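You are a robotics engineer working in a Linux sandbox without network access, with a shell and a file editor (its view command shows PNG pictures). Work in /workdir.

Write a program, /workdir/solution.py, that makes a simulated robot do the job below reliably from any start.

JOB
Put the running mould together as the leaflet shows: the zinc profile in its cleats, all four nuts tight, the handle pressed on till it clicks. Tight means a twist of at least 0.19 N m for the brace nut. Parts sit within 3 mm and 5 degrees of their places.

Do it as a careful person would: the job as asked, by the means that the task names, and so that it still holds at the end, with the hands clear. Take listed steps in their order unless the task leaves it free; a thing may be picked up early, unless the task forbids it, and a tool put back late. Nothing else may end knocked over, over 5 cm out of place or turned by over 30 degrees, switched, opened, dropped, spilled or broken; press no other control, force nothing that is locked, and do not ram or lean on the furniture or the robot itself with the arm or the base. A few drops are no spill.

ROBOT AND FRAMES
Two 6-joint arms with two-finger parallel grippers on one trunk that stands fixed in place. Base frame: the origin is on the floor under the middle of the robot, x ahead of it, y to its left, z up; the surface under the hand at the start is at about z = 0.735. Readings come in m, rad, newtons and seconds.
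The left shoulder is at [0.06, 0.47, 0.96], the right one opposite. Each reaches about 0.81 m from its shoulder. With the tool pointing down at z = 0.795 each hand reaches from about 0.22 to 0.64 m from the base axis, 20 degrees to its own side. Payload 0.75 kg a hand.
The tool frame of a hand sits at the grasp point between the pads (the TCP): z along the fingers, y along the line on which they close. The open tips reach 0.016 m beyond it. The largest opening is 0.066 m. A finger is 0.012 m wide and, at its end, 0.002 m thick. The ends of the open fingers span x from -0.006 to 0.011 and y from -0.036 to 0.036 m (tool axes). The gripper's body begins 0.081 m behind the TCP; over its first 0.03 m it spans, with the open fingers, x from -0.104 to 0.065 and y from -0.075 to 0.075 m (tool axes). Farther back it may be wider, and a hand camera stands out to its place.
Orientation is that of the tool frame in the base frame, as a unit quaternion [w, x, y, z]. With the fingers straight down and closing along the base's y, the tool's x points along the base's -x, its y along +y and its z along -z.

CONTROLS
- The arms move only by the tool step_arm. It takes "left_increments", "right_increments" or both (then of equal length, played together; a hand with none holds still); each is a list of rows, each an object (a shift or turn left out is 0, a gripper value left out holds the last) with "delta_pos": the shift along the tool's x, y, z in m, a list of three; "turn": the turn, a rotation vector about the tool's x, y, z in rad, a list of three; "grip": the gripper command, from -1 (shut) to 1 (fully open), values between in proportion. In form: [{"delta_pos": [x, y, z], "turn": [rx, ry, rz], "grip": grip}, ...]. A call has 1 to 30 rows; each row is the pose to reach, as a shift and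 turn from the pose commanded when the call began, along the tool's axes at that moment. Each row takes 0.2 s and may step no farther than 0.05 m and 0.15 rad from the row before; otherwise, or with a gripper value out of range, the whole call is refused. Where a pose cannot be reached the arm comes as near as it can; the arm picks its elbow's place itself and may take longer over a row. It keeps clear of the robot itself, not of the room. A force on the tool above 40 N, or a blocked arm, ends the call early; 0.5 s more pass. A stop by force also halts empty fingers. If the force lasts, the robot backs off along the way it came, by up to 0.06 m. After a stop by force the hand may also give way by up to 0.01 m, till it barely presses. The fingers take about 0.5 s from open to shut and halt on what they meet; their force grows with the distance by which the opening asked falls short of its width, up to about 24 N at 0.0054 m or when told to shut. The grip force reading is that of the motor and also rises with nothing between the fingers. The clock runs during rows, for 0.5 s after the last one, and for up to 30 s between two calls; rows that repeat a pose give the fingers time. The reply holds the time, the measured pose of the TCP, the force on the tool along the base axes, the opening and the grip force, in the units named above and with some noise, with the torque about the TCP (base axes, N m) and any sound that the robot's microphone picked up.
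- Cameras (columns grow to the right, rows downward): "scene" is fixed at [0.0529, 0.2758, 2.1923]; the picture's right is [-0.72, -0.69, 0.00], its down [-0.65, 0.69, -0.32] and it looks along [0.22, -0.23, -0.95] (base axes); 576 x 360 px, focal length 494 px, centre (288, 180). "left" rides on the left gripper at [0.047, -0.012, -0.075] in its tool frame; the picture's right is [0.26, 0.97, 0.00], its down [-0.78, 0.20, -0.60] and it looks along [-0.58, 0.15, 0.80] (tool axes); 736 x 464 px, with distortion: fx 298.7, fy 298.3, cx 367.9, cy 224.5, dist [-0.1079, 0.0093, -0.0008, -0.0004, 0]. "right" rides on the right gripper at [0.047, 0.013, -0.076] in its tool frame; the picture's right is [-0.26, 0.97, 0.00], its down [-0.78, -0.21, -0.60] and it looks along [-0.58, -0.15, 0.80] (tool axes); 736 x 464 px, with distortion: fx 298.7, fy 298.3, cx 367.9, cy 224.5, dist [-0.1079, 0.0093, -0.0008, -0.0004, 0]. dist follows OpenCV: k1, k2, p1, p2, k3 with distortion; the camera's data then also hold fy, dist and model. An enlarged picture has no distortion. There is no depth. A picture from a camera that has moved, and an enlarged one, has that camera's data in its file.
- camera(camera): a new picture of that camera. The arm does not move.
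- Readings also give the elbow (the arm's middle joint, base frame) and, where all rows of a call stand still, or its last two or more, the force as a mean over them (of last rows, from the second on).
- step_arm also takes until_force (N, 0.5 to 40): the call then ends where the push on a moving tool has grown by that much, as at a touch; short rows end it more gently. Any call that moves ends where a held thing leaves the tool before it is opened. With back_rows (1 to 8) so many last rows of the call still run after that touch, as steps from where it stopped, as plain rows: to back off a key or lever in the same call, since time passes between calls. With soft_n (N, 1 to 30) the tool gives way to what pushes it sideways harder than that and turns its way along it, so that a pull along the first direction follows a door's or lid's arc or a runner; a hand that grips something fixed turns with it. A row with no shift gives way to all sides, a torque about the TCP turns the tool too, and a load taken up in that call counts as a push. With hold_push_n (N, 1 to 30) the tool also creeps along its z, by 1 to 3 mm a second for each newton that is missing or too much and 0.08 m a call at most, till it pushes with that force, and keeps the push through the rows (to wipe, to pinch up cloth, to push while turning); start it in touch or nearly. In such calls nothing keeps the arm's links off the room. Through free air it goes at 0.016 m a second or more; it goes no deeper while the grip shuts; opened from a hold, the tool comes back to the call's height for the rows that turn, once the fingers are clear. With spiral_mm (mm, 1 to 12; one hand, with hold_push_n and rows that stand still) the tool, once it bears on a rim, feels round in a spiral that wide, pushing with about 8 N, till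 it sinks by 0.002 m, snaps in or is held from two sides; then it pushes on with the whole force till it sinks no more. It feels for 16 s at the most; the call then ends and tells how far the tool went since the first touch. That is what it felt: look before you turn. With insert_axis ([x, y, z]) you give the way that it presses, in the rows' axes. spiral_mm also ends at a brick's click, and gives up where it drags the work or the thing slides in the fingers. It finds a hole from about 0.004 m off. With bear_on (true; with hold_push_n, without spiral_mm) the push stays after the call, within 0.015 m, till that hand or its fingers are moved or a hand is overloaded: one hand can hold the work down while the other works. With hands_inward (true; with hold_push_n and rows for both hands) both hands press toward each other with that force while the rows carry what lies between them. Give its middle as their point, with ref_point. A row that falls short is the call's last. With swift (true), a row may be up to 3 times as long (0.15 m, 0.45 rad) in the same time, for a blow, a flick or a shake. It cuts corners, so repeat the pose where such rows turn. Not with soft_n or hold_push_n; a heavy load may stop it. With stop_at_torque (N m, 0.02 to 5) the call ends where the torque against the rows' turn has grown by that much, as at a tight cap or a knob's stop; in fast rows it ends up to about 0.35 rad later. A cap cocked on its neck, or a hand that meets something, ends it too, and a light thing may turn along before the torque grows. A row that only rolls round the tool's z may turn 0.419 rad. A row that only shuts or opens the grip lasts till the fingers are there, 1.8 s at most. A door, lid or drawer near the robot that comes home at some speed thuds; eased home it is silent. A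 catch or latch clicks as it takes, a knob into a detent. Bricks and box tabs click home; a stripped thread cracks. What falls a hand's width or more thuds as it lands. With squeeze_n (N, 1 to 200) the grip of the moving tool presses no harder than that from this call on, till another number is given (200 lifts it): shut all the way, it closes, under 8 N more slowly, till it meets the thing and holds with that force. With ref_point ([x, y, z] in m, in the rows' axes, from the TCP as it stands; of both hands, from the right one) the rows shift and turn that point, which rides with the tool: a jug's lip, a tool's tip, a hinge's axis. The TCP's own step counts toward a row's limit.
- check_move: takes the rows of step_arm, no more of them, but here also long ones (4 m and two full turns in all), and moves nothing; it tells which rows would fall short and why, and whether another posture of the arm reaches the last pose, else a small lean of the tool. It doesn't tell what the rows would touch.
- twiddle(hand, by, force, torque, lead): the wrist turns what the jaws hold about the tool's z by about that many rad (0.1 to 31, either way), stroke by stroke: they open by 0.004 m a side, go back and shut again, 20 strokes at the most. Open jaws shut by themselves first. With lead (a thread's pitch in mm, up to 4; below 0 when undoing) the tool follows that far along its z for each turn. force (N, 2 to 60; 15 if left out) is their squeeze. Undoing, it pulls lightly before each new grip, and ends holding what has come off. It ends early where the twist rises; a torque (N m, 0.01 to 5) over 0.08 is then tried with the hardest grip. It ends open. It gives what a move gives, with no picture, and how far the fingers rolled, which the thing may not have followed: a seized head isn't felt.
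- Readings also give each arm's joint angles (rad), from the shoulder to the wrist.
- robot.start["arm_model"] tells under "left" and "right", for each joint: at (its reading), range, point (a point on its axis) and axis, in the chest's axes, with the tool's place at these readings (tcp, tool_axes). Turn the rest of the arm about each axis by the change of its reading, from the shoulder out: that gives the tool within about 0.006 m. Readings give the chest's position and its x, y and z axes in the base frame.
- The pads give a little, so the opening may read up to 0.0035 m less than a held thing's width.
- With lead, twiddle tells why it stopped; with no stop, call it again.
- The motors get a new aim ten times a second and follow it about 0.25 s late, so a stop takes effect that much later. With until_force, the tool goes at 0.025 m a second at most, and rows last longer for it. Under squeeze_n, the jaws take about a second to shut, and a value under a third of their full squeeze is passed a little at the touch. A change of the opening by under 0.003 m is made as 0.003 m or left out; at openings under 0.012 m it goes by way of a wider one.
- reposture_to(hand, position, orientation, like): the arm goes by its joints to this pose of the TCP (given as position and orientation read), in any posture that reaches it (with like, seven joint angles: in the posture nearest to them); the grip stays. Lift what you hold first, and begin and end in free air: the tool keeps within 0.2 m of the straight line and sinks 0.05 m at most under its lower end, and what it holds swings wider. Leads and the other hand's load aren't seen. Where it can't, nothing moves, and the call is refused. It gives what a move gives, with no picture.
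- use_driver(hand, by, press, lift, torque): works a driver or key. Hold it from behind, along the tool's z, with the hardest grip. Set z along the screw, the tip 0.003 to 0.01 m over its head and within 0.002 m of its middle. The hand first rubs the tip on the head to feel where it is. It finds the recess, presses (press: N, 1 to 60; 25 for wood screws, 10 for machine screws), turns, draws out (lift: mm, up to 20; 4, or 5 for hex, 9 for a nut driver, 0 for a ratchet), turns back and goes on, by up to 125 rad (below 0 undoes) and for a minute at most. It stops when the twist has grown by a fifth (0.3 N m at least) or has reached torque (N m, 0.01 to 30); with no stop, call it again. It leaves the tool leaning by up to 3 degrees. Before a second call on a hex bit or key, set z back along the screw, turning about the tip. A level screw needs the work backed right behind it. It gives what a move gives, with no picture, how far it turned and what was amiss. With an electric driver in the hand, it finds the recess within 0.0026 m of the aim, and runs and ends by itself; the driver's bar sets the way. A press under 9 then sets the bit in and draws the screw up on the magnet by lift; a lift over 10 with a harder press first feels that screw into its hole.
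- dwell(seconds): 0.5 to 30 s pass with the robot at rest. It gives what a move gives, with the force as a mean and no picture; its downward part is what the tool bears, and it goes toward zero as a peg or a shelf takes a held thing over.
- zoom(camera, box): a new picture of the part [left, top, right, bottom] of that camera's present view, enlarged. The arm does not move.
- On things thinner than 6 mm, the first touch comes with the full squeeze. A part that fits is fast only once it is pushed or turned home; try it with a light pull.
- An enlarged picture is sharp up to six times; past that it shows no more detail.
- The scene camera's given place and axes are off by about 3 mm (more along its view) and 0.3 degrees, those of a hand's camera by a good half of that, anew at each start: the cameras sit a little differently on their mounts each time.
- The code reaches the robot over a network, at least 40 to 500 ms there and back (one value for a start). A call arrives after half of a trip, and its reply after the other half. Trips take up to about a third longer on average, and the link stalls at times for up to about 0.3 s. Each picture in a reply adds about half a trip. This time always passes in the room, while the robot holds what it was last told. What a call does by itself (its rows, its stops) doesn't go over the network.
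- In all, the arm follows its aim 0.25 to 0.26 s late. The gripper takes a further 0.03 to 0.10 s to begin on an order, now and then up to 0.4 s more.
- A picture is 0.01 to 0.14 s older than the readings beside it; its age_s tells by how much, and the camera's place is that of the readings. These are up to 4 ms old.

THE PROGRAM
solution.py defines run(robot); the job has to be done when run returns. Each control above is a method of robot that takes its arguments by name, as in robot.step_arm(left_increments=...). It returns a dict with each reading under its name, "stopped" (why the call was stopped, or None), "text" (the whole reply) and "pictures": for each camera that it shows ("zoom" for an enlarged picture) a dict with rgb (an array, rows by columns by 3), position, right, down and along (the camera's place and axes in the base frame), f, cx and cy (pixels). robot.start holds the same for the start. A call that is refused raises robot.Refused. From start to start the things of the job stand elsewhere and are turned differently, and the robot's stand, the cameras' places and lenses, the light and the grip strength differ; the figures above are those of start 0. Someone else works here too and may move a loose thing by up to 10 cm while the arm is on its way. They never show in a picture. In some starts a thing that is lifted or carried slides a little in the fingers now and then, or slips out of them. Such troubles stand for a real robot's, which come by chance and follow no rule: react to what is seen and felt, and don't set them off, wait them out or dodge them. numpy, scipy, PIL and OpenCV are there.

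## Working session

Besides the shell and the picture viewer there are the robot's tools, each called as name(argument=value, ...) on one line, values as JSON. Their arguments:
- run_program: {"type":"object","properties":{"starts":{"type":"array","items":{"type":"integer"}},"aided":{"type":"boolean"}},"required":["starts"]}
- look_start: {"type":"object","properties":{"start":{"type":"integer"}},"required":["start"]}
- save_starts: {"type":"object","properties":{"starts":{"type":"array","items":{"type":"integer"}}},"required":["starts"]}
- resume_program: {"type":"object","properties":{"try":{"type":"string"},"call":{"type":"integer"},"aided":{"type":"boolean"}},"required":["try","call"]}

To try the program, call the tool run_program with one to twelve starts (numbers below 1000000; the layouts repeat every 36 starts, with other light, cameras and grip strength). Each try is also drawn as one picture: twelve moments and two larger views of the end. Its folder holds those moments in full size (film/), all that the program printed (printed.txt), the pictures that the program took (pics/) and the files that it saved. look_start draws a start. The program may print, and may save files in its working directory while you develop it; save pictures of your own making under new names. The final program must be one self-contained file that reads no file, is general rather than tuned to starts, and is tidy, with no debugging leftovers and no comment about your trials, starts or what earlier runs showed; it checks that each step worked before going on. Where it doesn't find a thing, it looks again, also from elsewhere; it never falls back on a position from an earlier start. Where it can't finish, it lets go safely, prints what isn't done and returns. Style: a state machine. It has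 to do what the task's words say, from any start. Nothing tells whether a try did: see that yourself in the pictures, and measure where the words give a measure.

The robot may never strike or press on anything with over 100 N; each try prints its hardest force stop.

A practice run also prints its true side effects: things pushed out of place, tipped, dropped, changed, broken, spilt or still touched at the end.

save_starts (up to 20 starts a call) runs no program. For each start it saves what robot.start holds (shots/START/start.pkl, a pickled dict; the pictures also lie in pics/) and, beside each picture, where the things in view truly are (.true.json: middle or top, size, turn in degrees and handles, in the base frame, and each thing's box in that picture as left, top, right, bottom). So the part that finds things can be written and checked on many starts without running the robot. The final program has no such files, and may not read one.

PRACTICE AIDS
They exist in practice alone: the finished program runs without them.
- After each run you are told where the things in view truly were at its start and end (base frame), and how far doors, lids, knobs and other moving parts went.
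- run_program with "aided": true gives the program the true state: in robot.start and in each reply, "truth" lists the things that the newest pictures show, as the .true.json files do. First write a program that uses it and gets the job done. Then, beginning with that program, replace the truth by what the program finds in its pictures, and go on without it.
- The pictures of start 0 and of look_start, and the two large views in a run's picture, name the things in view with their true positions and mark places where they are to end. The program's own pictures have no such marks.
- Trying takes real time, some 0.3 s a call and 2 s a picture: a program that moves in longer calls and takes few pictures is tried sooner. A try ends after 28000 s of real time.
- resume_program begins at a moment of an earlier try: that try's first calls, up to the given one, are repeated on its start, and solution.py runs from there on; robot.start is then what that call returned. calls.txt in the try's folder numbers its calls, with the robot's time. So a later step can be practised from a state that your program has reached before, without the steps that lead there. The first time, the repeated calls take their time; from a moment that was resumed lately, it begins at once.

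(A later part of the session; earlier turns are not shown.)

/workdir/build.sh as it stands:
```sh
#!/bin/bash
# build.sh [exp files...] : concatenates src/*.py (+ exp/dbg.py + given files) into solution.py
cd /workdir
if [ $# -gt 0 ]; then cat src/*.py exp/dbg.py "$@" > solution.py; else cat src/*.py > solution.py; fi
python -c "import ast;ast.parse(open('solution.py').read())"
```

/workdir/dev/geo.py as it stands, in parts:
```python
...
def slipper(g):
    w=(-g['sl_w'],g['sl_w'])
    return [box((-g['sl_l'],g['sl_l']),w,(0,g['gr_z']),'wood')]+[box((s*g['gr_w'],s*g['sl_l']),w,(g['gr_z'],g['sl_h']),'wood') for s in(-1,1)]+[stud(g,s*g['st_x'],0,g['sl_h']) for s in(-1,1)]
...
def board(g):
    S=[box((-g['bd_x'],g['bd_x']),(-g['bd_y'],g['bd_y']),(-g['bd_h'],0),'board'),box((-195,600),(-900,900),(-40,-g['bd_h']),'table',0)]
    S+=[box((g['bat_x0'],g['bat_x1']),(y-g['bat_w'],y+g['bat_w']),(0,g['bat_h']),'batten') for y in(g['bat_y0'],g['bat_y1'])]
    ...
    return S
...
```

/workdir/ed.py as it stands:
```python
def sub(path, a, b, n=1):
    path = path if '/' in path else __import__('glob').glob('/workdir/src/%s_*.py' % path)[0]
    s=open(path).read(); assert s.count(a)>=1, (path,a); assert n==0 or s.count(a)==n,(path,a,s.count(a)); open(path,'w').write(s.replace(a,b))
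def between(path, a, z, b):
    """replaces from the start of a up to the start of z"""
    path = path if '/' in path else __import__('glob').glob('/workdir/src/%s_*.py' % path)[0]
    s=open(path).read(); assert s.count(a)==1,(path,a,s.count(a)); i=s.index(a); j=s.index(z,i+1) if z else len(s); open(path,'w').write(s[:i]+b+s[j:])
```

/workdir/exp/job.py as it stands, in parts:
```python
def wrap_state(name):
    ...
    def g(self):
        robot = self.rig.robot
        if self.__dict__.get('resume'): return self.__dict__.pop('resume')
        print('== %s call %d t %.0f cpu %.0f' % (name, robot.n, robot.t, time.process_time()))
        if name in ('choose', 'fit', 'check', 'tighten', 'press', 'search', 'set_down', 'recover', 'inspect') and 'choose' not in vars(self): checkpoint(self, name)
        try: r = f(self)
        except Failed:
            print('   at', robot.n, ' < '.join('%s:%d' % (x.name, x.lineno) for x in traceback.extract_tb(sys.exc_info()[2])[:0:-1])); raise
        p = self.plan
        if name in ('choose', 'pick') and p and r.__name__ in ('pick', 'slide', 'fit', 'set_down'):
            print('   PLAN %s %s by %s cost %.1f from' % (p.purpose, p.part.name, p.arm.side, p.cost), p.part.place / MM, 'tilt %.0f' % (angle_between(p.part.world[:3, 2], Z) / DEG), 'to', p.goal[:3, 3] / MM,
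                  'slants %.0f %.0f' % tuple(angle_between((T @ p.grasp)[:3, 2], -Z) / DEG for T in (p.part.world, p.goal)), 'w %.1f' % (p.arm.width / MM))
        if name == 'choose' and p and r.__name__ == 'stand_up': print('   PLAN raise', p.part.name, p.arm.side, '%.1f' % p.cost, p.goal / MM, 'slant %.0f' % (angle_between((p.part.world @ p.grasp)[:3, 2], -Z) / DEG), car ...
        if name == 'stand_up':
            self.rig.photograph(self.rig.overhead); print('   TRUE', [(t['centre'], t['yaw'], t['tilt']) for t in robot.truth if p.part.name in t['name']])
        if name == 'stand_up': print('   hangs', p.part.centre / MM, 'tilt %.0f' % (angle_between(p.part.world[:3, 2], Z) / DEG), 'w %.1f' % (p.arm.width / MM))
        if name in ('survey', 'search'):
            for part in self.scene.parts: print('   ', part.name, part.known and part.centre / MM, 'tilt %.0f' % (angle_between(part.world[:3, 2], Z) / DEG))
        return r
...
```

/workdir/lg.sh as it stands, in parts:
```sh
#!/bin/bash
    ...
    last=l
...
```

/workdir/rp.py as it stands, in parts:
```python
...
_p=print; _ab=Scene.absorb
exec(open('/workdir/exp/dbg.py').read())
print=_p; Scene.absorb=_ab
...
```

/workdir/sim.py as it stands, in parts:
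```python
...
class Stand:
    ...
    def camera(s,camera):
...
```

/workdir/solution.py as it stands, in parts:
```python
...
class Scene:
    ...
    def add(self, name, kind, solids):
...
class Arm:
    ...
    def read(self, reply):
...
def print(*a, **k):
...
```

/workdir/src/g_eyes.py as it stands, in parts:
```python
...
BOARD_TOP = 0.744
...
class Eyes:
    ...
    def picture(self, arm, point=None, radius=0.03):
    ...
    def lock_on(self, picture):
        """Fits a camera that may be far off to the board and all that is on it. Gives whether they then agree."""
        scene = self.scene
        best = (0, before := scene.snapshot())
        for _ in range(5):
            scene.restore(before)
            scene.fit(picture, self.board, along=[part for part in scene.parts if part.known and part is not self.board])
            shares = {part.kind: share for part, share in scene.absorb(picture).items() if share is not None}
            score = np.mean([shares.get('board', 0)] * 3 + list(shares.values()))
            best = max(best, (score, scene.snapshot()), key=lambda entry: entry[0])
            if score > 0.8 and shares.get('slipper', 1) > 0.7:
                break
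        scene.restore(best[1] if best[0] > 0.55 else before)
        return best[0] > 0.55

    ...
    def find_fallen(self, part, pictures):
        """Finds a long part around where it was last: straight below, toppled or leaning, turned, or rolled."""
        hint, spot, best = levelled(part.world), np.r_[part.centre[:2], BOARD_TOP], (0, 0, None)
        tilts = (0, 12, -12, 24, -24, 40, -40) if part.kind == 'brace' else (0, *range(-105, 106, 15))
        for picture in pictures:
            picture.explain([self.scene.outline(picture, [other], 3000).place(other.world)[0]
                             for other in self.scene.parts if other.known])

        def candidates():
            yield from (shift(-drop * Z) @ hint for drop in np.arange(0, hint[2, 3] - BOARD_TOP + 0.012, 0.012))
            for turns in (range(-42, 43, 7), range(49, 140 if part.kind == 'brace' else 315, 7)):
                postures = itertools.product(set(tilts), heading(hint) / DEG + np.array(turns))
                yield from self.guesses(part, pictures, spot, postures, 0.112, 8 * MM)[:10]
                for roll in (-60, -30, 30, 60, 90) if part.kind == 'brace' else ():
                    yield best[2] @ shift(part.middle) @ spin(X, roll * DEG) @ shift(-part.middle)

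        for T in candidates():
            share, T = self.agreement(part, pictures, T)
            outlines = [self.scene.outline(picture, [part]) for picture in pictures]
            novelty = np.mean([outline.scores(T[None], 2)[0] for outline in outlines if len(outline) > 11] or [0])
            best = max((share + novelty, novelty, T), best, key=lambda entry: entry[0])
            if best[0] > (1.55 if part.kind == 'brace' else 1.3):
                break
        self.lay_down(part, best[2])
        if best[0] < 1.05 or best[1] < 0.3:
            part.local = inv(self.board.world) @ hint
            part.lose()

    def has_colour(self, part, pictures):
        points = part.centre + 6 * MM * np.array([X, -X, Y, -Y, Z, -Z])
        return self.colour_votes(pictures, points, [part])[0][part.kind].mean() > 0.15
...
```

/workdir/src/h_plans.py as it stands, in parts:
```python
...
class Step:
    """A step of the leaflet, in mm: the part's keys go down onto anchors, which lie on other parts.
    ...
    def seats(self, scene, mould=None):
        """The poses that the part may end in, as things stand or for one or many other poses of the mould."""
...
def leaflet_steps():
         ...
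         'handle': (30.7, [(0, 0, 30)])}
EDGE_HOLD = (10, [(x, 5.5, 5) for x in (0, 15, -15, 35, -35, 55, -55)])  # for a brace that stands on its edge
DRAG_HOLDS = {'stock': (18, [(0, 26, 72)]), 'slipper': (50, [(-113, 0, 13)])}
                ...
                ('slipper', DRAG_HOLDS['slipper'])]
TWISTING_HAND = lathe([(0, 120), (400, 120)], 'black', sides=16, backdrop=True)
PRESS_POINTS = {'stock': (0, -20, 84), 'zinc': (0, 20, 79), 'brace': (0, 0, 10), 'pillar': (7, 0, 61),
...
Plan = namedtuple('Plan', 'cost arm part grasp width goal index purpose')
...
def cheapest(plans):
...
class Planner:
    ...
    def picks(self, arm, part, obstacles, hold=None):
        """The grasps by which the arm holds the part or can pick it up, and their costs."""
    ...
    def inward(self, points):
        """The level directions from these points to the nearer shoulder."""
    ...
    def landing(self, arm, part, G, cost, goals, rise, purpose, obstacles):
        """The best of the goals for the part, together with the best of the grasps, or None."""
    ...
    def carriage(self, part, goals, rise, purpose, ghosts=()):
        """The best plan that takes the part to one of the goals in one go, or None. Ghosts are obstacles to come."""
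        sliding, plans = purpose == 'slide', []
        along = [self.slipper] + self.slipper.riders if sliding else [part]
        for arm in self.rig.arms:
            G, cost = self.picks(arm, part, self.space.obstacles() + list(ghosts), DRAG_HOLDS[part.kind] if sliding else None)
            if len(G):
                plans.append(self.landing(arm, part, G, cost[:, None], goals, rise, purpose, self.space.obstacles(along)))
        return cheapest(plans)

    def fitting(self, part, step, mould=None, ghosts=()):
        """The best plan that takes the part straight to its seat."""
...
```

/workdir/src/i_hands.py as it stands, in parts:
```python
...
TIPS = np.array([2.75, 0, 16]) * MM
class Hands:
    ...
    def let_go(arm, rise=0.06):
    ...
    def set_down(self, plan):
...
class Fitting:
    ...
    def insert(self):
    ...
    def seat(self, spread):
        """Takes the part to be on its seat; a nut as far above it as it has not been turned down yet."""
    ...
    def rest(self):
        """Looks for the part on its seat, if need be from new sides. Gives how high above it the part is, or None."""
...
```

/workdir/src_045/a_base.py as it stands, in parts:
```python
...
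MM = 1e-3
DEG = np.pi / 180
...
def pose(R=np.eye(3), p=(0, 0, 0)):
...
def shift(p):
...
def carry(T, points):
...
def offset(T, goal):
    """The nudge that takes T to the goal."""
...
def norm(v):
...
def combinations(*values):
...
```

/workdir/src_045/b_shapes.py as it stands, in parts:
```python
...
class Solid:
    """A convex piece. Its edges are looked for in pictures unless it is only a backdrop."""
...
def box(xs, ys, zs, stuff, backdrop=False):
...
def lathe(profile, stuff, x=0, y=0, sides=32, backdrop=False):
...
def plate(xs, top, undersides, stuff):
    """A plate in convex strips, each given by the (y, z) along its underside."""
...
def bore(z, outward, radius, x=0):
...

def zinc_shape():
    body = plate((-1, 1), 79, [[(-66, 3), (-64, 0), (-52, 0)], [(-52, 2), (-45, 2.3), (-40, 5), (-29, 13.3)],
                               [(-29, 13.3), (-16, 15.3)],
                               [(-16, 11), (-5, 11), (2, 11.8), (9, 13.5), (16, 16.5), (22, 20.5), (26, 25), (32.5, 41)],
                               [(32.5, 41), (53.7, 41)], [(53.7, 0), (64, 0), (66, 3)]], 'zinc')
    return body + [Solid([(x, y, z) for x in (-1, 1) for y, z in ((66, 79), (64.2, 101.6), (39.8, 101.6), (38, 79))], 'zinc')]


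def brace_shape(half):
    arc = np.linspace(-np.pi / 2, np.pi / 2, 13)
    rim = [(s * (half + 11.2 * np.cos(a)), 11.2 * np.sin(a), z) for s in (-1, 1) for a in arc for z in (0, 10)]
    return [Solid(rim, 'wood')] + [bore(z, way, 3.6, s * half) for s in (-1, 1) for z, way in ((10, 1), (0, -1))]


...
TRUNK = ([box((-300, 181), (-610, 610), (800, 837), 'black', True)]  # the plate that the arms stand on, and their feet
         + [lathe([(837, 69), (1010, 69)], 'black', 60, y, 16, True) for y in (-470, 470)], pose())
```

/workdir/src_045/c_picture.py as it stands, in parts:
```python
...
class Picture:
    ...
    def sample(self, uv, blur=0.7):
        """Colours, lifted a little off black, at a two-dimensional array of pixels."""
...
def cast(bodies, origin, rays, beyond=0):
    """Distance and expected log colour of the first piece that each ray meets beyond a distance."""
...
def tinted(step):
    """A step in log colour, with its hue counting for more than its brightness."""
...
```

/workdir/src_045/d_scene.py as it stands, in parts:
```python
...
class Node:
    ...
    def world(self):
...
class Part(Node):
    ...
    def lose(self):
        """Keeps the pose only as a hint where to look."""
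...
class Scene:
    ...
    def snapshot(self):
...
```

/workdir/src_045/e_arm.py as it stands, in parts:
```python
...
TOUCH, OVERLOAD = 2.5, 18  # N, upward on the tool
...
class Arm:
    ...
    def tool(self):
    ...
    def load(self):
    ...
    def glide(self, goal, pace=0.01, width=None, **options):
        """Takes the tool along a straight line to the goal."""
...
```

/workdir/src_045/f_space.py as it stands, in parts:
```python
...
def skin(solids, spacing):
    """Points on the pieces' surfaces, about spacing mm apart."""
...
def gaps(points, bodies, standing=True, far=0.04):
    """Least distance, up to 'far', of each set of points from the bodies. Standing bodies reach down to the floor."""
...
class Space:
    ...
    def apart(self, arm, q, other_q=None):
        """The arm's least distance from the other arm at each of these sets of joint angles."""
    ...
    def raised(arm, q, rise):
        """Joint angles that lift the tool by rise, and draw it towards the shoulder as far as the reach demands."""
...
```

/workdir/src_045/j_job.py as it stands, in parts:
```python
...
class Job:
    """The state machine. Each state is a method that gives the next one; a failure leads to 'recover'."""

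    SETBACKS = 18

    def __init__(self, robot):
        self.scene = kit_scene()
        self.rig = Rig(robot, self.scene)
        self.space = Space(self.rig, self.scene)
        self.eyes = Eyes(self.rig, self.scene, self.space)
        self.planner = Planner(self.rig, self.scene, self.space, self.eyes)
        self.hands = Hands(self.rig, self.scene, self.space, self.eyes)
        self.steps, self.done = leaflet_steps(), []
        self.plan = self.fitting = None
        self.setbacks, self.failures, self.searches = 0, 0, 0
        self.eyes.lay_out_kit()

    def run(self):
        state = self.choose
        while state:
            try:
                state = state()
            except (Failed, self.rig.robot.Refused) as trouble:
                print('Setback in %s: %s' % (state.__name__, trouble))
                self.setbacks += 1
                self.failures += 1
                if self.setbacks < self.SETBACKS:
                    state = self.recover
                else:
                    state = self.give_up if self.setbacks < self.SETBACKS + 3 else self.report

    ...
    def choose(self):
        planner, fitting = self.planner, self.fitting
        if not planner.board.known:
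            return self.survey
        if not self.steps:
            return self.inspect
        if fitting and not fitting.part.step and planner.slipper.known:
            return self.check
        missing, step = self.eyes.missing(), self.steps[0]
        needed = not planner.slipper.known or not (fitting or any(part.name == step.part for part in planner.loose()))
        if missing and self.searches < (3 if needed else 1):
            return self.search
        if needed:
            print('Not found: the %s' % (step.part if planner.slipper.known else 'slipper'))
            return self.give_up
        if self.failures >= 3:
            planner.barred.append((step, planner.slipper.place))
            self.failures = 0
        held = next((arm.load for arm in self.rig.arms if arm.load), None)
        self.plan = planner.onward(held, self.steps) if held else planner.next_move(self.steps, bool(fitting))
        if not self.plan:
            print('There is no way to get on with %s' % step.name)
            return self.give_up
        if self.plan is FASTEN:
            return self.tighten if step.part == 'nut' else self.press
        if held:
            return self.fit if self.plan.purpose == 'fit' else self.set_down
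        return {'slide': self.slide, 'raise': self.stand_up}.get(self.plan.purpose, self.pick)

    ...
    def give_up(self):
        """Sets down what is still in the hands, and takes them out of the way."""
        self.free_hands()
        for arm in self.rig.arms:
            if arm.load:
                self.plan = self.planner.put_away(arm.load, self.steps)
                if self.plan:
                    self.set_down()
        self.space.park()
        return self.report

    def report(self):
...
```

```bash
cd /workdir && cut -c1-200 runs/047_start128/log.txt | grep -v '^\[' | grep -v 'NEWPLACE [^l]' | sed -n 20,90p
```

```text
    nut [341.3 340.1 752.1] tilt 1
    handle [324.8 542.9 759. ] tilt 81
== choose call 444 t 676 cpu 18
   PLAN ferry long brace by right cost 3.5 from [435.2  96.1 778.3] tilt 92 to [ 407.8 -312.7  759.5] slants 24 50 w 27.0
== pick call 444 t 676 cpu 29
      pic 448 r f298 boar:0.98 slip:0.79 stoc:0.89 zinc:0.65 pill:0.23 pill:1.00 leaf:1.00 long:1.00 nut:0.85
      pic 450 r f298 boar:0.95 slip:0.81 stoc:0.86 zinc:0.48 pill:0.23 pill:1.00 leaf:1.00 long:0.95 nut:0.69
   grip 453 w 9.0 tips [433.2  43.2 777.7] f [ -9.7 -12.5   0.9]
   closed pick 453 13.0 9.0
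      pic 455 r f298 boar:0.92 slip:0.87 stoc:0.90 zinc:0.76 pill:0.48 pill:1.00 leaf:0.87 long:0.81
   PLAN ferry long brace by right cost 1.8 from [433.8  96.  819.1] tilt 89 to [ 407.8 -312.7  759.5] slants 21 50 w 9.0
== set_down call 455 t 724 cpu 30
      pic 458 r f298 boar:0.95 slip:0.85 long:1.00 leaf:0.76 nut:0.62
      pic 461 r f298 boar:0.95 long:1.00 leaf:0.80 nut:0.78
      pic 468 r f298 boar:0.79 long:0.92 leaf:0.70 nut:0.75
== choose call 468 t 746 cpu 31
   PLAN fit long brace by right cost 0.6 from [ 411.9 -316.3  744.5] tilt 0 to [295.3  13.1 828.6] slants 0 0 w 22.0
== pick call 468 t 746 cpu 33
      pic 471 r f298 boar:0.77 long:0.99
      pic 473 r f298 boar:0.78 long:0.93
   grip 476 w 21.4 tips [ 410.8 -317.5  747.8] f [ 0.6 -1.2  2.3]
   closed pick 476 13.0 21.4
   [477] STOPPED step_arm: stopped in row 8 (right hand): the held thing left the tool; the commanded pose is now the measured one
   at 477 send:771 < follow:810 < glide:819 < rise:824 < pick:2118 < pick:2584
Setback in pick: the long brace slipped out of the fingers
== recover call 477 t 762 cpu 34
== choose call 480 t 768 cpu 34
== search call 480 t 768 cpu 34
      pic 483 r f298 boar:0.78 slip:0.84 stoc:0.91 zinc:0.80 pill:0.86 leaf:0.95 shor:0.90 nut:0.90 hand:0.83 nut:0.85 nut:0.83
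      pic 485 r f298 boar:0.88 leaf:1.00
      pic 487 r f298 boar:0.73 nut:0.86
    board [405.9 113.8 749. ] tilt 0
    leaflet [708.1  32.7 870. ] tilt 0
    slipper [345.   92.7 797.2] tilt 0
    stock [341.7  22.8 797.4] tilt 0
    zinc [334.6  -7.  799.6] tilt 1
    long brace [ 413.3 -313.4  749.6] tilt 0
    short brace [440.2 414.1 757.7] tilt 0
    pillar [444.7  94.4 798.7] tilt 0
    pillar [243.7  91.5 798. ] tilt 0
    nut [564.5 424.6 752.8] tilt 0
    nut [ 363.7 -162.4  751.7] tilt 1
    nut [322.1 462.7 752. ] tilt 1
    nut [341.5 339.8 752. ] tilt 1
    handle [325.  542.6 758.8] tilt 81
== choose call 487 t 781 cpu 57
   PLAN fit long brace by right cost 0.5 from [ 413.3 -313.4  744.6] tilt 0 to [295.3  13.  828.6] slants 0 0 w 13.0
== pick call 487 t 781 cpu 58
      pic 490 r f298 boar:0.85 long:0.98
      pic 492 r f298 boar:0.94 long:0.94
   grip 496 w 21.4 tips [ 412.9 -313.6  748.2] f [-0.3 -0.2  6.5]
   closed pick 496 26.0 21.4
      pic 498 r f298 boar:0.98 long:0.79 leaf:0.60
   PLAN fit long brace by right cost 0.1 from [ 416.3 -313.4  790.4] tilt 1 to [295.3  13.  828.6] slants 1 0 w 21.4
== fit call 498 t 821 cpu 59
      pic 502 l f298 boar:0.90 slip:0.88 stoc:0.88 zinc:0.93 pill:0.86 leaf:1.00 long:0.91
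      pic 503 l f485 boar:0.69 slip:0.93 stoc:0.90 zinc:0.92 pill:0.92 leaf:1.00 long:0.94
      pic 504 r f298 boar:0.97 slip:0.93 stoc:0.76 zinc:0.97 pill:0.90 long:0.95 leaf:0.94
   approach 504 [ 0.8 -1.  50.2  0.5 -1.2 50.2] turn [-0.   0.1 -0.1] q3 1.02 f [-4.2 -9.  -0.2]
      pic 506 l f485 boar:0.72 slip:0.93 stoc:0.88 zinc:0.92 pill:0.91 leaf:1.00 long:0.97
      pic 507 r f298 boar:0.83 slip:0.95 stoc:0.88 zinc:0.96 pill:0.90 long:0.97 leaf:1.00 nut:0.80
   line_up  507 [-0.7  0.3 30.1 -1.   0.1 30. ] turn [-0.   0.1 -0.1] q3 1.06 f [1.2 2.3 3.6]
      pic 510 l f485 boar:0.73 slip:0.91 stoc:0.89 zinc:0.92 pill:0.94 leaf:1.00 long:0.93
      pic 511 r f298 boar:0.85 slip:0.96 stoc:0.90 zinc:0.97 pill:0.88 long:0.98 leaf:1.00 nut:0.84
   line_up  511 [-0.1 -0.1 24.4  0.2  0.  24.7] turn [-0.1  0.1  0.1] q3 1.07 f [-1.2 -3.8  1.9]
      pic 513 l f485 boar:0.70 slip:0.90 stoc:0.87 zinc:0.92 pill:0.94 leaf:1.00 long:0.93 nut:0.82
      pic 514 r f298 boar:0.86 slip:0.94 stoc:0.83 zinc:0.93 pill:0.93 long:0.97 leaf:1.00 nut:0.88
   enter    514 [-0.1 -0.7 18.6  0.2 -0.5 20.1] turn [-0.6  0.1  0.1] q3 1.06 f [-4.4 -8.8 -0.6]
      pic 516 l f485 boar:0.69 slip:0.94 stoc:0.85 zinc:0.92 pill:0.95 leaf:1.00 long:0.96 nut:0.76
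      pic 517 r f298 boar:0.85 slip:0.93 stoc:0.84 zinc:0.92 pill:1.00 long:0.98 leaf:1.00 nut:0.97
   enter    517 [ 0.1 -1.5 14.5 -0.  -1.5 16. ] turn [-0.8  0.4 -0. ] q3 1.06 f [ -5.2 -10.    0.9]
```

```bash
cd /workdir && awk 'length>120 {print FILENAME":"FNR": "$0}' src/*.py; python -m pyflakes --version 2>&1 | head -1; python -m black --version 2>&1 | head -1; ./build.sh; python - <<'EOF'
import re,ast,collections
s=open('/workdir/solution.py').read(); t=ast.parse(s)
words=collections.Counter(re.findall(r'[A-Za-z_]\w*',s))
names=set()
for n in ast.walk(t):
    if isinstance(n,(ast.FunctionDef,ast.ClassDef)): names.add(n.name)
    elif isinstance(n,ast.Name) and isinstance(n.ctx,ast.Store): names.add(n.id)
    elif isinstance(n,ast.Attribute) and isinstance(n.ctx,ast.Store): names.add(n.attr)
    elif isinstance(n,ast.arg): names.add(n.arg)
print([n for n in names if words[n]<2])
loads=collections.Counter(n.attr for n in ast.walk(t) if isinstance(n,ast.Attribute) and isinstance(n.ctx,ast.Load))
print('attrs never read', {n.attr for n in ast.walk(t) if isinstance(n,ast.Attribute) and isinstance(n.ctx,ast.Store)}-set(loads))
for f in ast.walk(t):
    if isinstance(f,ast.FunctionDef):
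        st={n.id for n in ast.walk(f) if isinstance(n,ast.Name) and isinstance(n.ctx,ast.Store)}|{a.arg for a in f.args.args}
        ld={n.id for n in ast.walk(f) if isinstance(n,ast.Name) and isinstance(n.ctx,ast.Load)}
        u=st-ld-{'_','self'}
        if u: print(f.name,u)
EOF
```

```text
src/b_shapes.py:89:         solids += [box((-9, -12.2), (outer, slot), (1, 84), 'cleat'), box((-12.2, -16.7), (outer, lip), (1, 81), 'cleat')]
src/b_shapes.py:96:                                [(-16, 11), (-5, 11), (2, 11.8), (9, 13.5), (16, 16.5), (22, 20.5), (26, 25), (32.5, 41)],
src/b_shapes.py:98:     return body + [Solid([(x, y, z) for x in (-1, 1) for y, z in ((66, 79), (64.2, 101.6), (39.8, 101.6), (38, 79))], 'zinc')]
src/b_shapes.py:117:     return [lathe([(0, 10.85), (14, 10.85)], 'red'), lathe([(14, 10.85), (25.2, 15.35), (35.1, 15.35), (41, 10.9)], 'red'),
src/b_shapes.py:127:     pieces = [[(-3.5, 17, 0, 3), (9, 17, 0, 3), (-17, -58, 2, 21), (-15, -64, 2, 21), (24, -44, 1.5, 21), (0, -25, 1, 18)],
src/c_picture.py:37:             x, y = (x * gain + 2 * p1 * x * y + p2 * (r2 + 2 * x * x), y * gain + p1 * (r2 + 2 * y * y) + 2 * p2 * x * y)
src/c_picture.py:126:             depth, colour = (v.reshape((3, len(self)) + v.shape[1:]) for v in cast(bodies + others, camera[:3, 3], rays))
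src/c_picture.py:152:             step = tinted(np.log(self.picture.sample(uv + gap * across, blur) / self.picture.sample(uv - gap * across, blur)))
src/d_scene.py:203:         parts = sorted((part for part in self.parts if part.known), key=lambda part: -part.radius / norm(part.centre - eye))
src/e_arm.py:69:                       np.arccos(np.clip(rest[..., 2, 2], -1, 1)), sign * np.arctan2(rest[..., 2, 1], -rest[..., 2, 0])], -1)
src/e_arm.py:212:             choices.append((np.sum((used @ change - wanted) ** 2) + 0.5 * shoulder + 2.5 * elbow + 5 * reverses, change))
src/e_arm.py:222:         """Edges until a point of the tool's frame is where the goal puts it. Gives the miss, with height counting less."""
src/e_arm.py:225:             if attempt == tries or self.force[2] > OVERLOAD or (miss < within and norm(offset(self.tool, goal)[3:] * (1, 1, 2.5)) < 1 * DEG):
src/f_space.py:47:     return np.minimum(gaps(carry(T, fingers), obstacles, far=far), gaps(carry(T, PALM_SKIN), obstacles, far=far) - 5 * MM)
src/f_space.py:57:         return [TRUNK] + [part.body for part in self.scene.parts if part.known and not part.held and part not in without]
src/f_space.py:104:         """Stops on the way to these joint angles: none, then ever higher ones, then detours, which have to be better."""
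src/f_space.py:126:             way = np.concatenate([np.linspace(a, b, int(np.abs(b - a).max() / 0.04) + 2) for a, b in zip(stops, stops[1:])])
src/g_eyes.py:162:             scene.fit(picture, self.board, along=[part for part in scene.parts if part.known and part is not self.board])
src/h_plans.py:47:     return steps + [Step('the handle pressed on its peg', 'handle', middle, [('stock', 0, 5.5, 85.2)], 10.8, 3, stop=3.5)]
src/h_plans.py:62: HINGES = {'stock': (6, [(0, -100, 97), (0, -158, 97)]), 'zinc': (26, [(0, 52, 92), (0, 52, 97)])}  # for standing them up again
src/h_plans.py:70: # Where the pads may take a part: well in, near the tips, at a corner for low parts, and at their very end for flat ones.
src/h_plans.py:227:             G, cost = self.picks(arm, part, self.space.obstacles() + list(ghosts), DRAG_HOLDS[part.kind] if sliding else None)
src/h_plans.py:229:                 plans.append(self.landing(arm, part, G, cost[:, None], goals, rise, purpose, self.space.obstacles(along)))
src/h_plans.py:247:                 plans.append(Plan(cost[k] + extra[:-1].max() + extra[-1], arm, part, G[k], width * MM, point, 0, 'raise'))
src/h_plans.py:279:                     cost[self.space.apart(arm, np.array([self.space.raised(arm, one, rise) for one in q]), other_q) < 0.03] = np.inf
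src/h_plans.py:287:         """The least strain of holding the mould at each of these places while the other hand tightens the step's nut."""
src/h_plans.py:289:             bodies = [(self.scene.named(other.part).solids, other.seats(self.scene, pose())[0]) for other in leaflet_steps()[:-1]]
src/h_plans.py:441:             if part.kind == 'pillar' and part.world[:3, 2] @ self.inward(part.centre) < -0.2 and abs(part.world[2, 2]) < 0.2:
src/h_plans.py:508:             if not plan and other.round and other not in parts and norm(other.centre - part.centre) < part.radius + 0.19:
src/h_plans.py:516:         clear = gaps(carry(goals, skin(self.slipper.solids, 15)), self.space.obstacles([self.board, self.slipper])) > 6 * MM
src/h_plans.py:531:         for short in sorted(way * combinations((0, 0.3, 0.6) if bare else [0], (0, 0.25, 0.5, 0.7), [0]).T, key=norm)[1:]:
src/i_hands.py:295:         """Whether enlarged pictures from all these hands, and of a round part two at least, show the part on its seat."""
python3.13: No module named pyflakes
python3.13: No module named black
['__len__']
attrs never read set()
```

```bash
cd /workdir && cat exp/dbg.py; cat sh.sh; cat smoke.py
```

```text
# ======================= development hooks
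import pickle, time, os, sys, copy, builtins, traceback
np.set_printoptions(precision=1, suppress=True, linewidth=190)
_out = []
def print(*a, **k):
    if not _out: _out.append(open('log.txt', 'w'))
    builtins.print(*a, file=_out[0], flush=True)
    if a and isinstance(a[0], str) and a[0].startswith(('Setback', 'Not ', 'There is', 'The running', 'CRASH')) and not (a[0].startswith('Not done') and ND): builtins.print(*a)
    if a and isinstance(a[0], str) and a[0].startswith('Not done'): ND.append(1)
ND = []
class Tap:
    def __init__(s, robot):
        s.robot, s.start, s.Refused, s.n, s.truth, s.places = robot, robot.start, robot.Refused, 0, [], []
        s.note(robot.start, True)
    def note(s, o, first=False):
        s.t = o.get('time', getattr(s, 't', 0))
        if 'left_position' in o: s.tools = np.array([o['left_position'], o['right_position']])
        if o.get('truth') and o.get('pictures'):
            s.truth = o['truth']
            for t in s.truth:
                c = np.array(t['centre'])
                if not any(n == t['name'] and norm(c - p) < .008 for n, p in s.places):
                    s.places.append((t['name'], c))
                    if not first and norm(s.tools - c).min() > .12: print('   [%d] NEWPLACE' % s.n, t['name'], c * 1000, t['yaw'], t['tilt'])
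    def __getattr__(s, name):
        def f(**kw):
            try: o = getattr(s.robot, name)(**kw)
            except s.Refused as e:
                print('   [%d] REFUSED %s: %s' % (s.n, name, e)); raise
            s.n += 1; s.note(o); s.made = s.__dict__.get('made', 0) + 1
            if s.made > MOST_CALLS: raise RuntimeError('too many calls')
            if o.get('stopped'): print('   [%d] STOPPED %s: %s' % (s.n, name, o['stopped']))
            extra = [l for l in o.get('text', '').split('\n') if 'sound' in l or 'heard' in l]
            if extra: print('   [%d] SOUND' % s.n, extra)
            return o
        return f
def overlay(pic, scene, name, only=None):
    im = (255 * (pic.rgb[:, :, ::-1] / 255.) ** .75).astype(np.uint8).copy()
    for part in scene.parts:
        if part.known and (only is None or part in only):
            o = scene.outline(pic, [part], 500)
            if len(o):
                f, c = o.match(part.world, 3)
                for (u, v), ok in zip(o.place(part.world)[0], (np.abs(f) < 1.3) & (c > .5)):
                    im[int(round(v)), int(round(u))] = (0, 255, 0) if ok else (255, 0, 255)
    im = im[::-1, ::-1].copy()
    if name: cv2.imwrite(name, im, [cv2.IMWRITE_JPEG_QUALITY, 90])
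    return im
_absorb = Scene.absorb
DRAW = True
_frames = []
def freeze(scene, picture):
    idx = lambda o: None if o is None else scene.members.index(o)
    return dict(cov=scene.covariance.astype(np.float32), n=scene.arms[0].rig.robot.n, side=picture.arm.side,
                nodes=[(idx(m.parent), m.local, getattr(m, 'known', None)) if isinstance(m, Node) else (m.errors, m.q, m.remainder, m.width, m.shoulder, m.lens_place) for m in scene.members],
                pic={k: getattr(picture, k) for k in ('size', 'focal', 'centre', 'lens', 'mount')})
def absorb(self, picture, *a, **k):
    robot = self.arms[0].rig.robot; n = robot.n
    if not _frames: _frames.append(open('frames.pkl', 'wb'))
    pickle.dump(freeze(self, picture), _frames[0]); _frames[0].flush()
    r = _absorb(self, picture, *a, **k)
    print('      pic %d %s f%d' % (n, picture.arm.side[0], picture.focal[0]), ' '.join('%s:%.2f' % (p.name.replace(' ', '')[:4], s) for p, s in r.items() if s is not None))
    sl = self.named('slipper')
    for t in robot.truth:
        if t['name'] == 'slipper' and sl.known and not sl.held:
            d = (heading(sl.world) / DEG - 90 - t['yaw'] + 90) % 180 - 90
            if abs(d) > 3.5: print('   [%d] YAWOFF %.1f' % (n, d))
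    if DRAW: overlay(picture, self, 'o%04d.jpg' % n)
    return r
Scene.absorb = absorb
def make(robot):
    scene = kit_scene(); rig = Rig(robot, scene); space = Space(rig, scene)
    return scene, rig, space, Eyes(rig, scene, space)
def checkpoint(job, state):
    rig = job.rig; robot = rig.robot; rig.robot = None
    class P(pickle.Pickler):
        def persistent_id(s, o):
            if isinstance(o, type) and globals().get(o.__name__) is o and o.__module__ == Scene.__module__: return o.__name__
    for arm in rig.arms: arm.view.blurred = {}
    P(open('cp%d_%s.pkl' % (robot.n, state), 'wb')).dump(job); rig.robot = robot
def restore(robot, path):
    class U(pickle.Unpickler):
        def persistent_load(s, name):
            if name == 'Plan':
                class Q(tuple):
                    def __new__(c, *a): return Plan(*a) if len(a) == len(Plan._fields) else None
                return Q
            return globals()[name]
    job = U(open(path, 'rb')).load(); job.rig.robot = robot
    job.planner.holding = {}; job.rig.__dict__.setdefault('clicks', 0)
    for k, v in vars(Hands(job.rig, job.scene, job.space, job.eyes)).items(): job.hands.__dict__.setdefault(k, v)
    for p in job.scene.parts: p.__dict__.setdefault("fumbled", 0); p.__dict__.setdefault("askew", False)
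    for f in job.done + [job.fitting]:
        if f: f.__dict__.setdefault("doubts", 0)
    for a in job.rig.arms: a.squeeze = UNLIMITED; a.view.__dict__.setdefault('to_known', None)
    fresh = {s.name: s for s in leaflet_steps()}
    for s in job.steps: s.__dict__.update(fresh[s.name].__dict__)
    return job
./lg.sh $1 0 9999 1 | grep -v "^ [a-z ]* \[\|^== rec\|^== cho\|^ at\|^Not" | cut -c1-170 | grep -v "NEWPLACE [^zs]\|NEWPLACE s[lh]" | head -${2:-40}
# runs solution.py against the kinematic stand-in (fits faked) to catch crashes in the build and its hooks
import sys,os; A=sys.argv[1:]; sys.argv=sys.argv[:1]
exec(open('/workdir/sim.py').read())
import importlib.util; os.makedirs('/tmp/smoke',exist_ok=True); os.chdir('/tmp/smoke')
spec=importlib.util.spec_from_file_location('solution','/workdir/solution.py'); S=importlib.util.module_from_spec(spec); sys.modules['solution']=S; spec.loader.exec_module(S)
n=int(A[0]); robot=Stand(pickle.load(open(f'/workdir/shots/{n}/start.pkl','rb'))); src=layout(n)[0]
cam=robot.camera; robot.camera=lambda camera: robot.reply(pictures=robot.start['pictures']) if camera=='scene' else cam(camera)
init=S.Job.__init__
def bind(self,r): init(self,r); robot.bind(self)
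S.Job.__init__=bind
fb=S.Eyes.find_board
def find_board(self): fb(self); S.Scene.fit=Scene.fit; S.DRAW=False
S.Eyes.find_board=find_board
def search(self,pictures):
    for p,o in zip(self.scene.parts,src.parts):
        if not p.known: p.attach(self.board,o.local,sigmas(.1,.1)); p.known=True
    return np.zeros((0,3))
S.Eyes.search=search
S.run(robot)
```

```bash
cd /workdir && cat > /tmp/e.py <<'EOF'
import sys; sys.path.insert(0,'/workdir')
from ed import *
sub('b', """        solids += [box((-9, -12.2), (outer, slot), (1, 84), 'cleat'), box((-12.2, -16.7), (outer, lip), (1, 81), 'cleat')]
""", """        solids += [box((-9, -12.2), (outer, slot), (1, 84), 'cleat'),
                   box((-12.2, -16.7), (outer, lip), (1, 81), 'cleat')]
""")
between('b', "def zinc_shape():", "def brace_shape", """def zinc_shape():
    curve = [(-16, 11), (-5, 11), (2, 11.8), (9, 13.5), (16, 16.5), (22, 20.5), (26, 25), (32.5, 41)]
    body = plate((-1, 1), 79, [[(-66, 3), (-64, 0), (-52, 0)], [(-52, 2), (-45, 2.3), (-40, 5), (-29, 13.3)],
                               [(-29, 13.3), (-16, 15.3)], curve, [(32.5, 41), (53.7, 41)],
                               [(53.7, 0), (64, 0), (66, 3)]], 'zinc')
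    tab = [(66, 79), (64.2, 101.6), (39.8, 101.6), (38, 79)]
    return body + [Solid([(x, y, z) for x in (-1, 1) for y, z in tab], 'zinc')]


""")
sub('b', """    return [lathe([(0, 10.85), (14, 10.85)], 'red'), lathe([(14, 10.85), (25.2, 15.35), (35.1, 15.35), (41, 10.9)], 'red'),
            bore(0, -1, 4.1)]""", """    knob = [(14, 10.85), (25.2, 15.35), (35.1, 15.35), (41, 10.9)]
    return [lathe([(0, 10.85), (14, 10.85)], 'red'), lathe(knob, 'red'), bore(0, -1, 4.1)]""")
sub('b', """(24, -44, 1.5, 21), (0, -25, 1, 18)],""", """(24, -44, 1.5, 21),
               (0, -25, 1, 18)],""")
sub('c', """            x, y = (x * gain + 2 * p1 * x * y + p2 * (r2 + 2 * x * x), y * gain + p1""", """            x, y = (x * gain + 2 * p1 * x * y + p2 * (r2 + 2 * x * x),
                    y * gain + p1""")
sub('c', """            depth, colour = (v.reshape((3, len(self)) + v.shape[1:]) for v in cast(bodies + others, camera[:3, 3], rays))
""", """            depth, colour = cast(bodies + others, camera[:3, 3], rays)
            depth, colour = depth.reshape(3, -1), colour.reshape(3, -1, 3)
""")
sub('c', """            step = tinted(np.log(self.picture.sample(uv + gap * across, blur) / self.picture.sample(uv - gap * across, blur)))
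""", """            ahead, behind = (self.picture.sample(uv + side * across, blur) for side in (gap, -gap))
            step = tinted(np.log(ahead / behind))
""")
sub('d', """        parts = sorted((part for part in self.parts if part.known), key=lambda part: -part.radius / norm(part.centre - eye))
""", """        parts = [part for part in self.parts if part.known]
        parts.sort(key=lambda part: -part.radius / norm(part.centre - eye))
""")
sub('e', """                      np.arccos(np.clip(rest[..., 2, 2], -1, 1)), sign * np""", """                      np.arccos(np.clip(rest[..., 2, 2], -1, 1)),
                      sign * np""")
sub('e', """            choices.append((np.sum((used @ change - wanted) ** 2) + 0.5 * shoulder + 2.5 * elbow + 5 * reverses, change))
""", """            cost = np.sum((used @ change - wanted) ** 2) + 0.5 * shoulder + 2.5 * elbow + 5 * reverses
            choices.append((cost, change))
""")
sub('e', """Gives the miss, with height counting less.""", """Gives the miss; height counts less.""")
sub('e', """            if attempt == tries or self.force[2] > OVERLOAD or (miss < within and norm(offset(self.tool, goal)[3:] * (1, 1, 2.5)) < 1 * DEG):
""", """            twist = norm(offset(self.tool, goal)[3:] * (1, 1, 2.5))
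            if attempt == tries or self.force[2] > OVERLOAD or (miss < within and twist < 1 * DEG):
""")
sub('f', """    return np.minimum(gaps(carry(T, fingers), obstacles, far=far), gaps(""", """    return np.minimum(gaps(carry(T, fingers), obstacles, far=far),
                      gaps(""")
sub('f', """        return [TRUNK] + [part.body for part in self.scene.parts if part.known and not part.held and part not in without]
""", """        parts = (part for part in self.scene.parts if part.known and not part.held and part not in without)
        return [TRUNK] + [part.body for part in parts]
""")
sub('f', "Stops on the way to these joint angles: none, then ever higher ones, then detours, which have to be better.", "Stops on the way to these joint angles, and their handicap: none, then ever higher ones, then detours.")
sub('f', """int(np.abs(b - a).max() / 0.04) + 2) for a, b in""", """int(np.abs(b - a).max() / 0.04) + 2)
                                  for a, b in""")
sub('g', """        best = (0, before := scene.snapshot())
""", """        best = (0, before := scene.snapshot())
        others = [part for part in scene.parts if part.known and part is not self.board]
""")
sub('g', """along=[part for part in scene.parts if part.known and part is not self.board])""", "along=others)")
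sub('h', """    return steps + [Step('the handle pressed on its peg', 'handle', middle, [('stock', 0, 5.5, 85.2)], 10.8, 3, stop=3.5)]
""", """    peg = ('stock', 0, 5.5, 85.2)
    return steps + [Step('the handle pressed on its peg', 'handle', middle, [peg], 10.8, bite=3, stop=3.5)]
""")
between('h', "EDGE_HOLD = ", "TWISTING_HAND =", """# The same for a brace on its edge, for dragging the mould, for standing a toppled part up, and for steadying the mould.
EDGE_HOLD = (10, [(x, 5.5, 5) for x in (0, 15, -15, 35, -35, 55, -55)])
DRAG_HOLDS = {'stock': (18, [(0, 26, 72)]), 'slipper': (50, [(-113, 0, 13)])}
HINGES = {'stock': (6, [(0, -100, 97), (0, -158, 97)]), 'zinc': (26, [(0, 52, 92), (0, 52, 97)])}
STEADY_HOLDS = [('stock', (18, [(0, 28, 66)])), ('stock', (25.7, [(-3.85, -166.5, 55)])),
                ('slipper', DRAG_HOLDS['slipper'])]
""")
sub('h', "at a corner for low parts, and at their very end for flat ones.", "at a corner for low parts, at their very end for flat ones.")
between('h', """        sliding, plans = purpose == 'slide', []""", """        return cheapest(plans)

    def fitting""", """        hold = DRAG_HOLDS[part.kind] if purpose == 'slide' else None
        obstacles, plans = self.space.obstacles([self.slipper] + self.slipper.riders if hold else [part]), []
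        for arm in self.rig.arms:
            G, cost = self.picks(arm, part, self.space.obstacles() + list(ghosts), hold)
            if len(G):
                plans.append(self.landing(arm, part, G, cost[:, None], goals, rise, purpose, obstacles))
""")
sub('h', """                plans.append(Plan(cost[k] + extra[:-1].max() + extra[-1], arm, part, G[k], width * MM, point, 0, 'raise'))
""", """                total = cost[k] + extra[:-1].max() + extra[-1]
                plans.append(Plan(total, arm, part, G[k], width * MM, point, 0, 'raise'))
""")
sub('h', """                    cost[self.space.apart(arm, np.array([self.space.raised(arm, one, rise) for one in q]), other_q) < 0.03] = np.inf
""", """                    raised = np.array([self.space.raised(arm, one, rise) for one in q])
                    cost[self.space.apart(arm, raised, other_q) < 0.03] = np.inf
""")
sub('h', "while the other hand tightens the step's nut.", "while the other hand tightens a nut.")
sub('h', """other.seats(self.scene, pose())[0]) for other in leaflet_steps()[:-1]]""", """other.seats(self.scene, pose())[0])
                      for other in leaflet_steps()[:-1]]""")
sub('h', """            if part.kind == 'pillar' and part.world[:3, 2] @ self.inward(part.centre) < -0.2 and abs(part.world[2, 2]) < 0.2:
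""", """            axis = part.world[:3, 2]
            if part.kind == 'pillar' and axis @ self.inward(part.centre) < -0.2 and abs(axis[2]) < 0.2:
""")
sub('h', """            if not plan and other.round and other not in parts and norm(other.centre - part.centre) < part.radius + 0.19:
""", """            near = norm(other.centre - part.centre) < part.radius + 0.19
            if not plan and near and other.round and other not in parts:
""")
sub('h', """        clear = gaps(carry(goals, skin(self.slipper.solids, 15)), self.space.obstacles([self.board, self.slipper])) > 6 * MM
        return self.carriage(self.slipper, goals[clear], 0.025, 'ferry')
""", """        room = gaps(carry(goals, skin(self.slipper.solids, 15)), self.space.obstacles([self.board, self.slipper]))
        return self.carriage(self.slipper, goals[room > 6 * MM], 0.025, 'ferry')
""")
sub('h', """        for short in sorted(way * combinations((0, 0.3, 0.6) if bare else [0], (0, 0.25, 0.5, 0.7), [0]).T, key=norm)[1:]:
""", """        shares = combinations((0, 0.3, 0.6) if bare else [0], (0, 0.25, 0.5, 0.7), [0]).T
        for short in sorted(way * shares, key=norm)[1:]:
""")
sub('i', "Whether enlarged pictures from all these hands, and of a round part two at least, show the part on its seat.", "Whether enlarged pictures from all these hands (two at least for a round part) show it on its seat.")
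sub('j', "    SETBACKS = 18\n", "    MOST_SETBACKS, MOST_CHOICES = 18, 150\n")
sub('j', "self.SETBACKS", "self.MOST_SETBACKS", 2)
sub('j', "        self.setbacks, self.failures, self.searches = 0, 0, 0\n", "        self.setbacks = self.choices = self.failures = self.searches = 0\n")
sub('j', "except (Failed, self.rig.robot.Refused) as trouble:", "except (Failed, self.rig.robot.Refused, ValueError, IndexError) as trouble:")
sub('j', """        planner, fitting = self.planner, self.fitting
        if not planner.board.known:""", """        planner, fitting = self.planner, self.fitting
        self.choices += 1
        if self.choices > self.MOST_CHOICES:
            return self.give_up
        if not planner.board.known:""")
sub('j', """                if self.plan:
                    self.set_down()
""", """                if self.plan:
                    self.set_down()
                else:
                    self.hands.lower_and_leave(arm, arm.tool[2, 3] - BOARD_TOP - TIPS[2])
""")
sub('i', """        part.lose()
        arm.glide(shift(-12 * MM * Z) @ arm.tool, until_force=10)
        self.let_go(arm)
""", """        self.lower_and_leave(arm, 12 * MM)

    def lower_and_leave(self, arm, depth):
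        \"\"\"Lowers the held part until it bears on something, and lets go. It then has to be found anew.\"\"\"
        arm.load.lose()
        arm.glide(shift(-depth * Z) @ arm.tool, until_force=10)
        self.let_go(arm)
""")
sub('/workdir/exp/job.py', """        except Failed:
            print('   at',""", """        except (ValueError, IndexError):
            print('CRASH (caught)', traceback.format_exc()[-900:]); raise
        except Failed:
            print('   at',""")
sub('/workdir/exp/dbg.py', "job.planner.holding = {};", "job.planner.holding = {}; job.__dict__.setdefault('choices', 0);")
EOF
python /tmp/e.py && awk 'length>120 {print FILENAME":"FNR": "$0}' src/*.py; sed -i 's/^MOST_CALLS = .*/MOST_CALLS = 2600/' exp/job.py && ./build.sh exp/job.py && (OMP_NUM_THREADS=1 python smoke.py 0 2>&1 | tail -5; tail -5 /tmp/smoke/log.txt; grep -c CRASH /tmp/smoke/log.txt)
```

```text
The running mould is together.
      pic 972 l f298 boar:0.90 slip:0.90 long:0.90 stoc:0.90 zinc:0.90 shor:0.90 pill:0.90 hand:0.90 nut:0.90 pill:0.90 nut:0.90 nut:0.90 nut:0.90 leaf:0.90
      pic 974 l f298 boar:0.90 slip:0.90 stoc:0.90 long:0.90 shor:0.90 zinc:0.90 pill:0.90 hand:0.90 pill:0.90 nut:0.90 nut:0.90 nut:0.90 nut:0.90 leaf:0.90
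      pic 976 l f298 boar:0.90 slip:0.90 long:0.90 stoc:0.90 zinc:0.90 shor:0.90 pill:0.90 hand:0.90 pill:0.90 nut:0.90 nut:0.90 nut:0.90 nut:0.90 leaf:0.90
The running mould is together.
END call 977 t 721 cpu 49 mem 198
0
```

```bash
cd /workdir && (OMP_NUM_THREADS=1 python sim.py 30 8 2>&1 | tail -12 | cut -c1-200) & (cd /workdir; OMP_NUM_THREADS=1 python sim.py 35 28 2>&1 | tail -12| cut -c1-200); wait
```

```text
30 44s calls 980 [pil:l>320,270] [sli:l>337,90] sto:r zin:r pil:l pil:l lon:l sho:l nut:l /lH26 nut:l /lH26 nut:r /rH18 nut:r /rH18 [han:r>539,-413] han:r /l OK
8 43s calls 937 [sli:l>337,90] sto:r zin:r pil:l pil:l lon:l sho:l nut:l /lH26 nut:r /lH26 nut:r /rH18 nut:l /rH18 han:r /l OK
35 58s calls 1083 [pil:l>340,310] [nut:l>440,390] [nut:r>340,-150] [sli:l>417,15] sto:r zin:r [SLIDE>417,150] pil:l pil:l lon:l sho:l nut:l /lH26 nut:r /lH26 [SLIDE>417,45] nut:r /rH18 [nut:l>408,347]
28 47s calls 984 [nut:r>400,-300] [han:l>356,247] [sli:l>337,90] sto:r zin:r pil:l pil:l lon:l sho:l nut:l /lH26 nut:l /lH26 nut:r /rH18 nut:r /rH18 han:l /l OK
```

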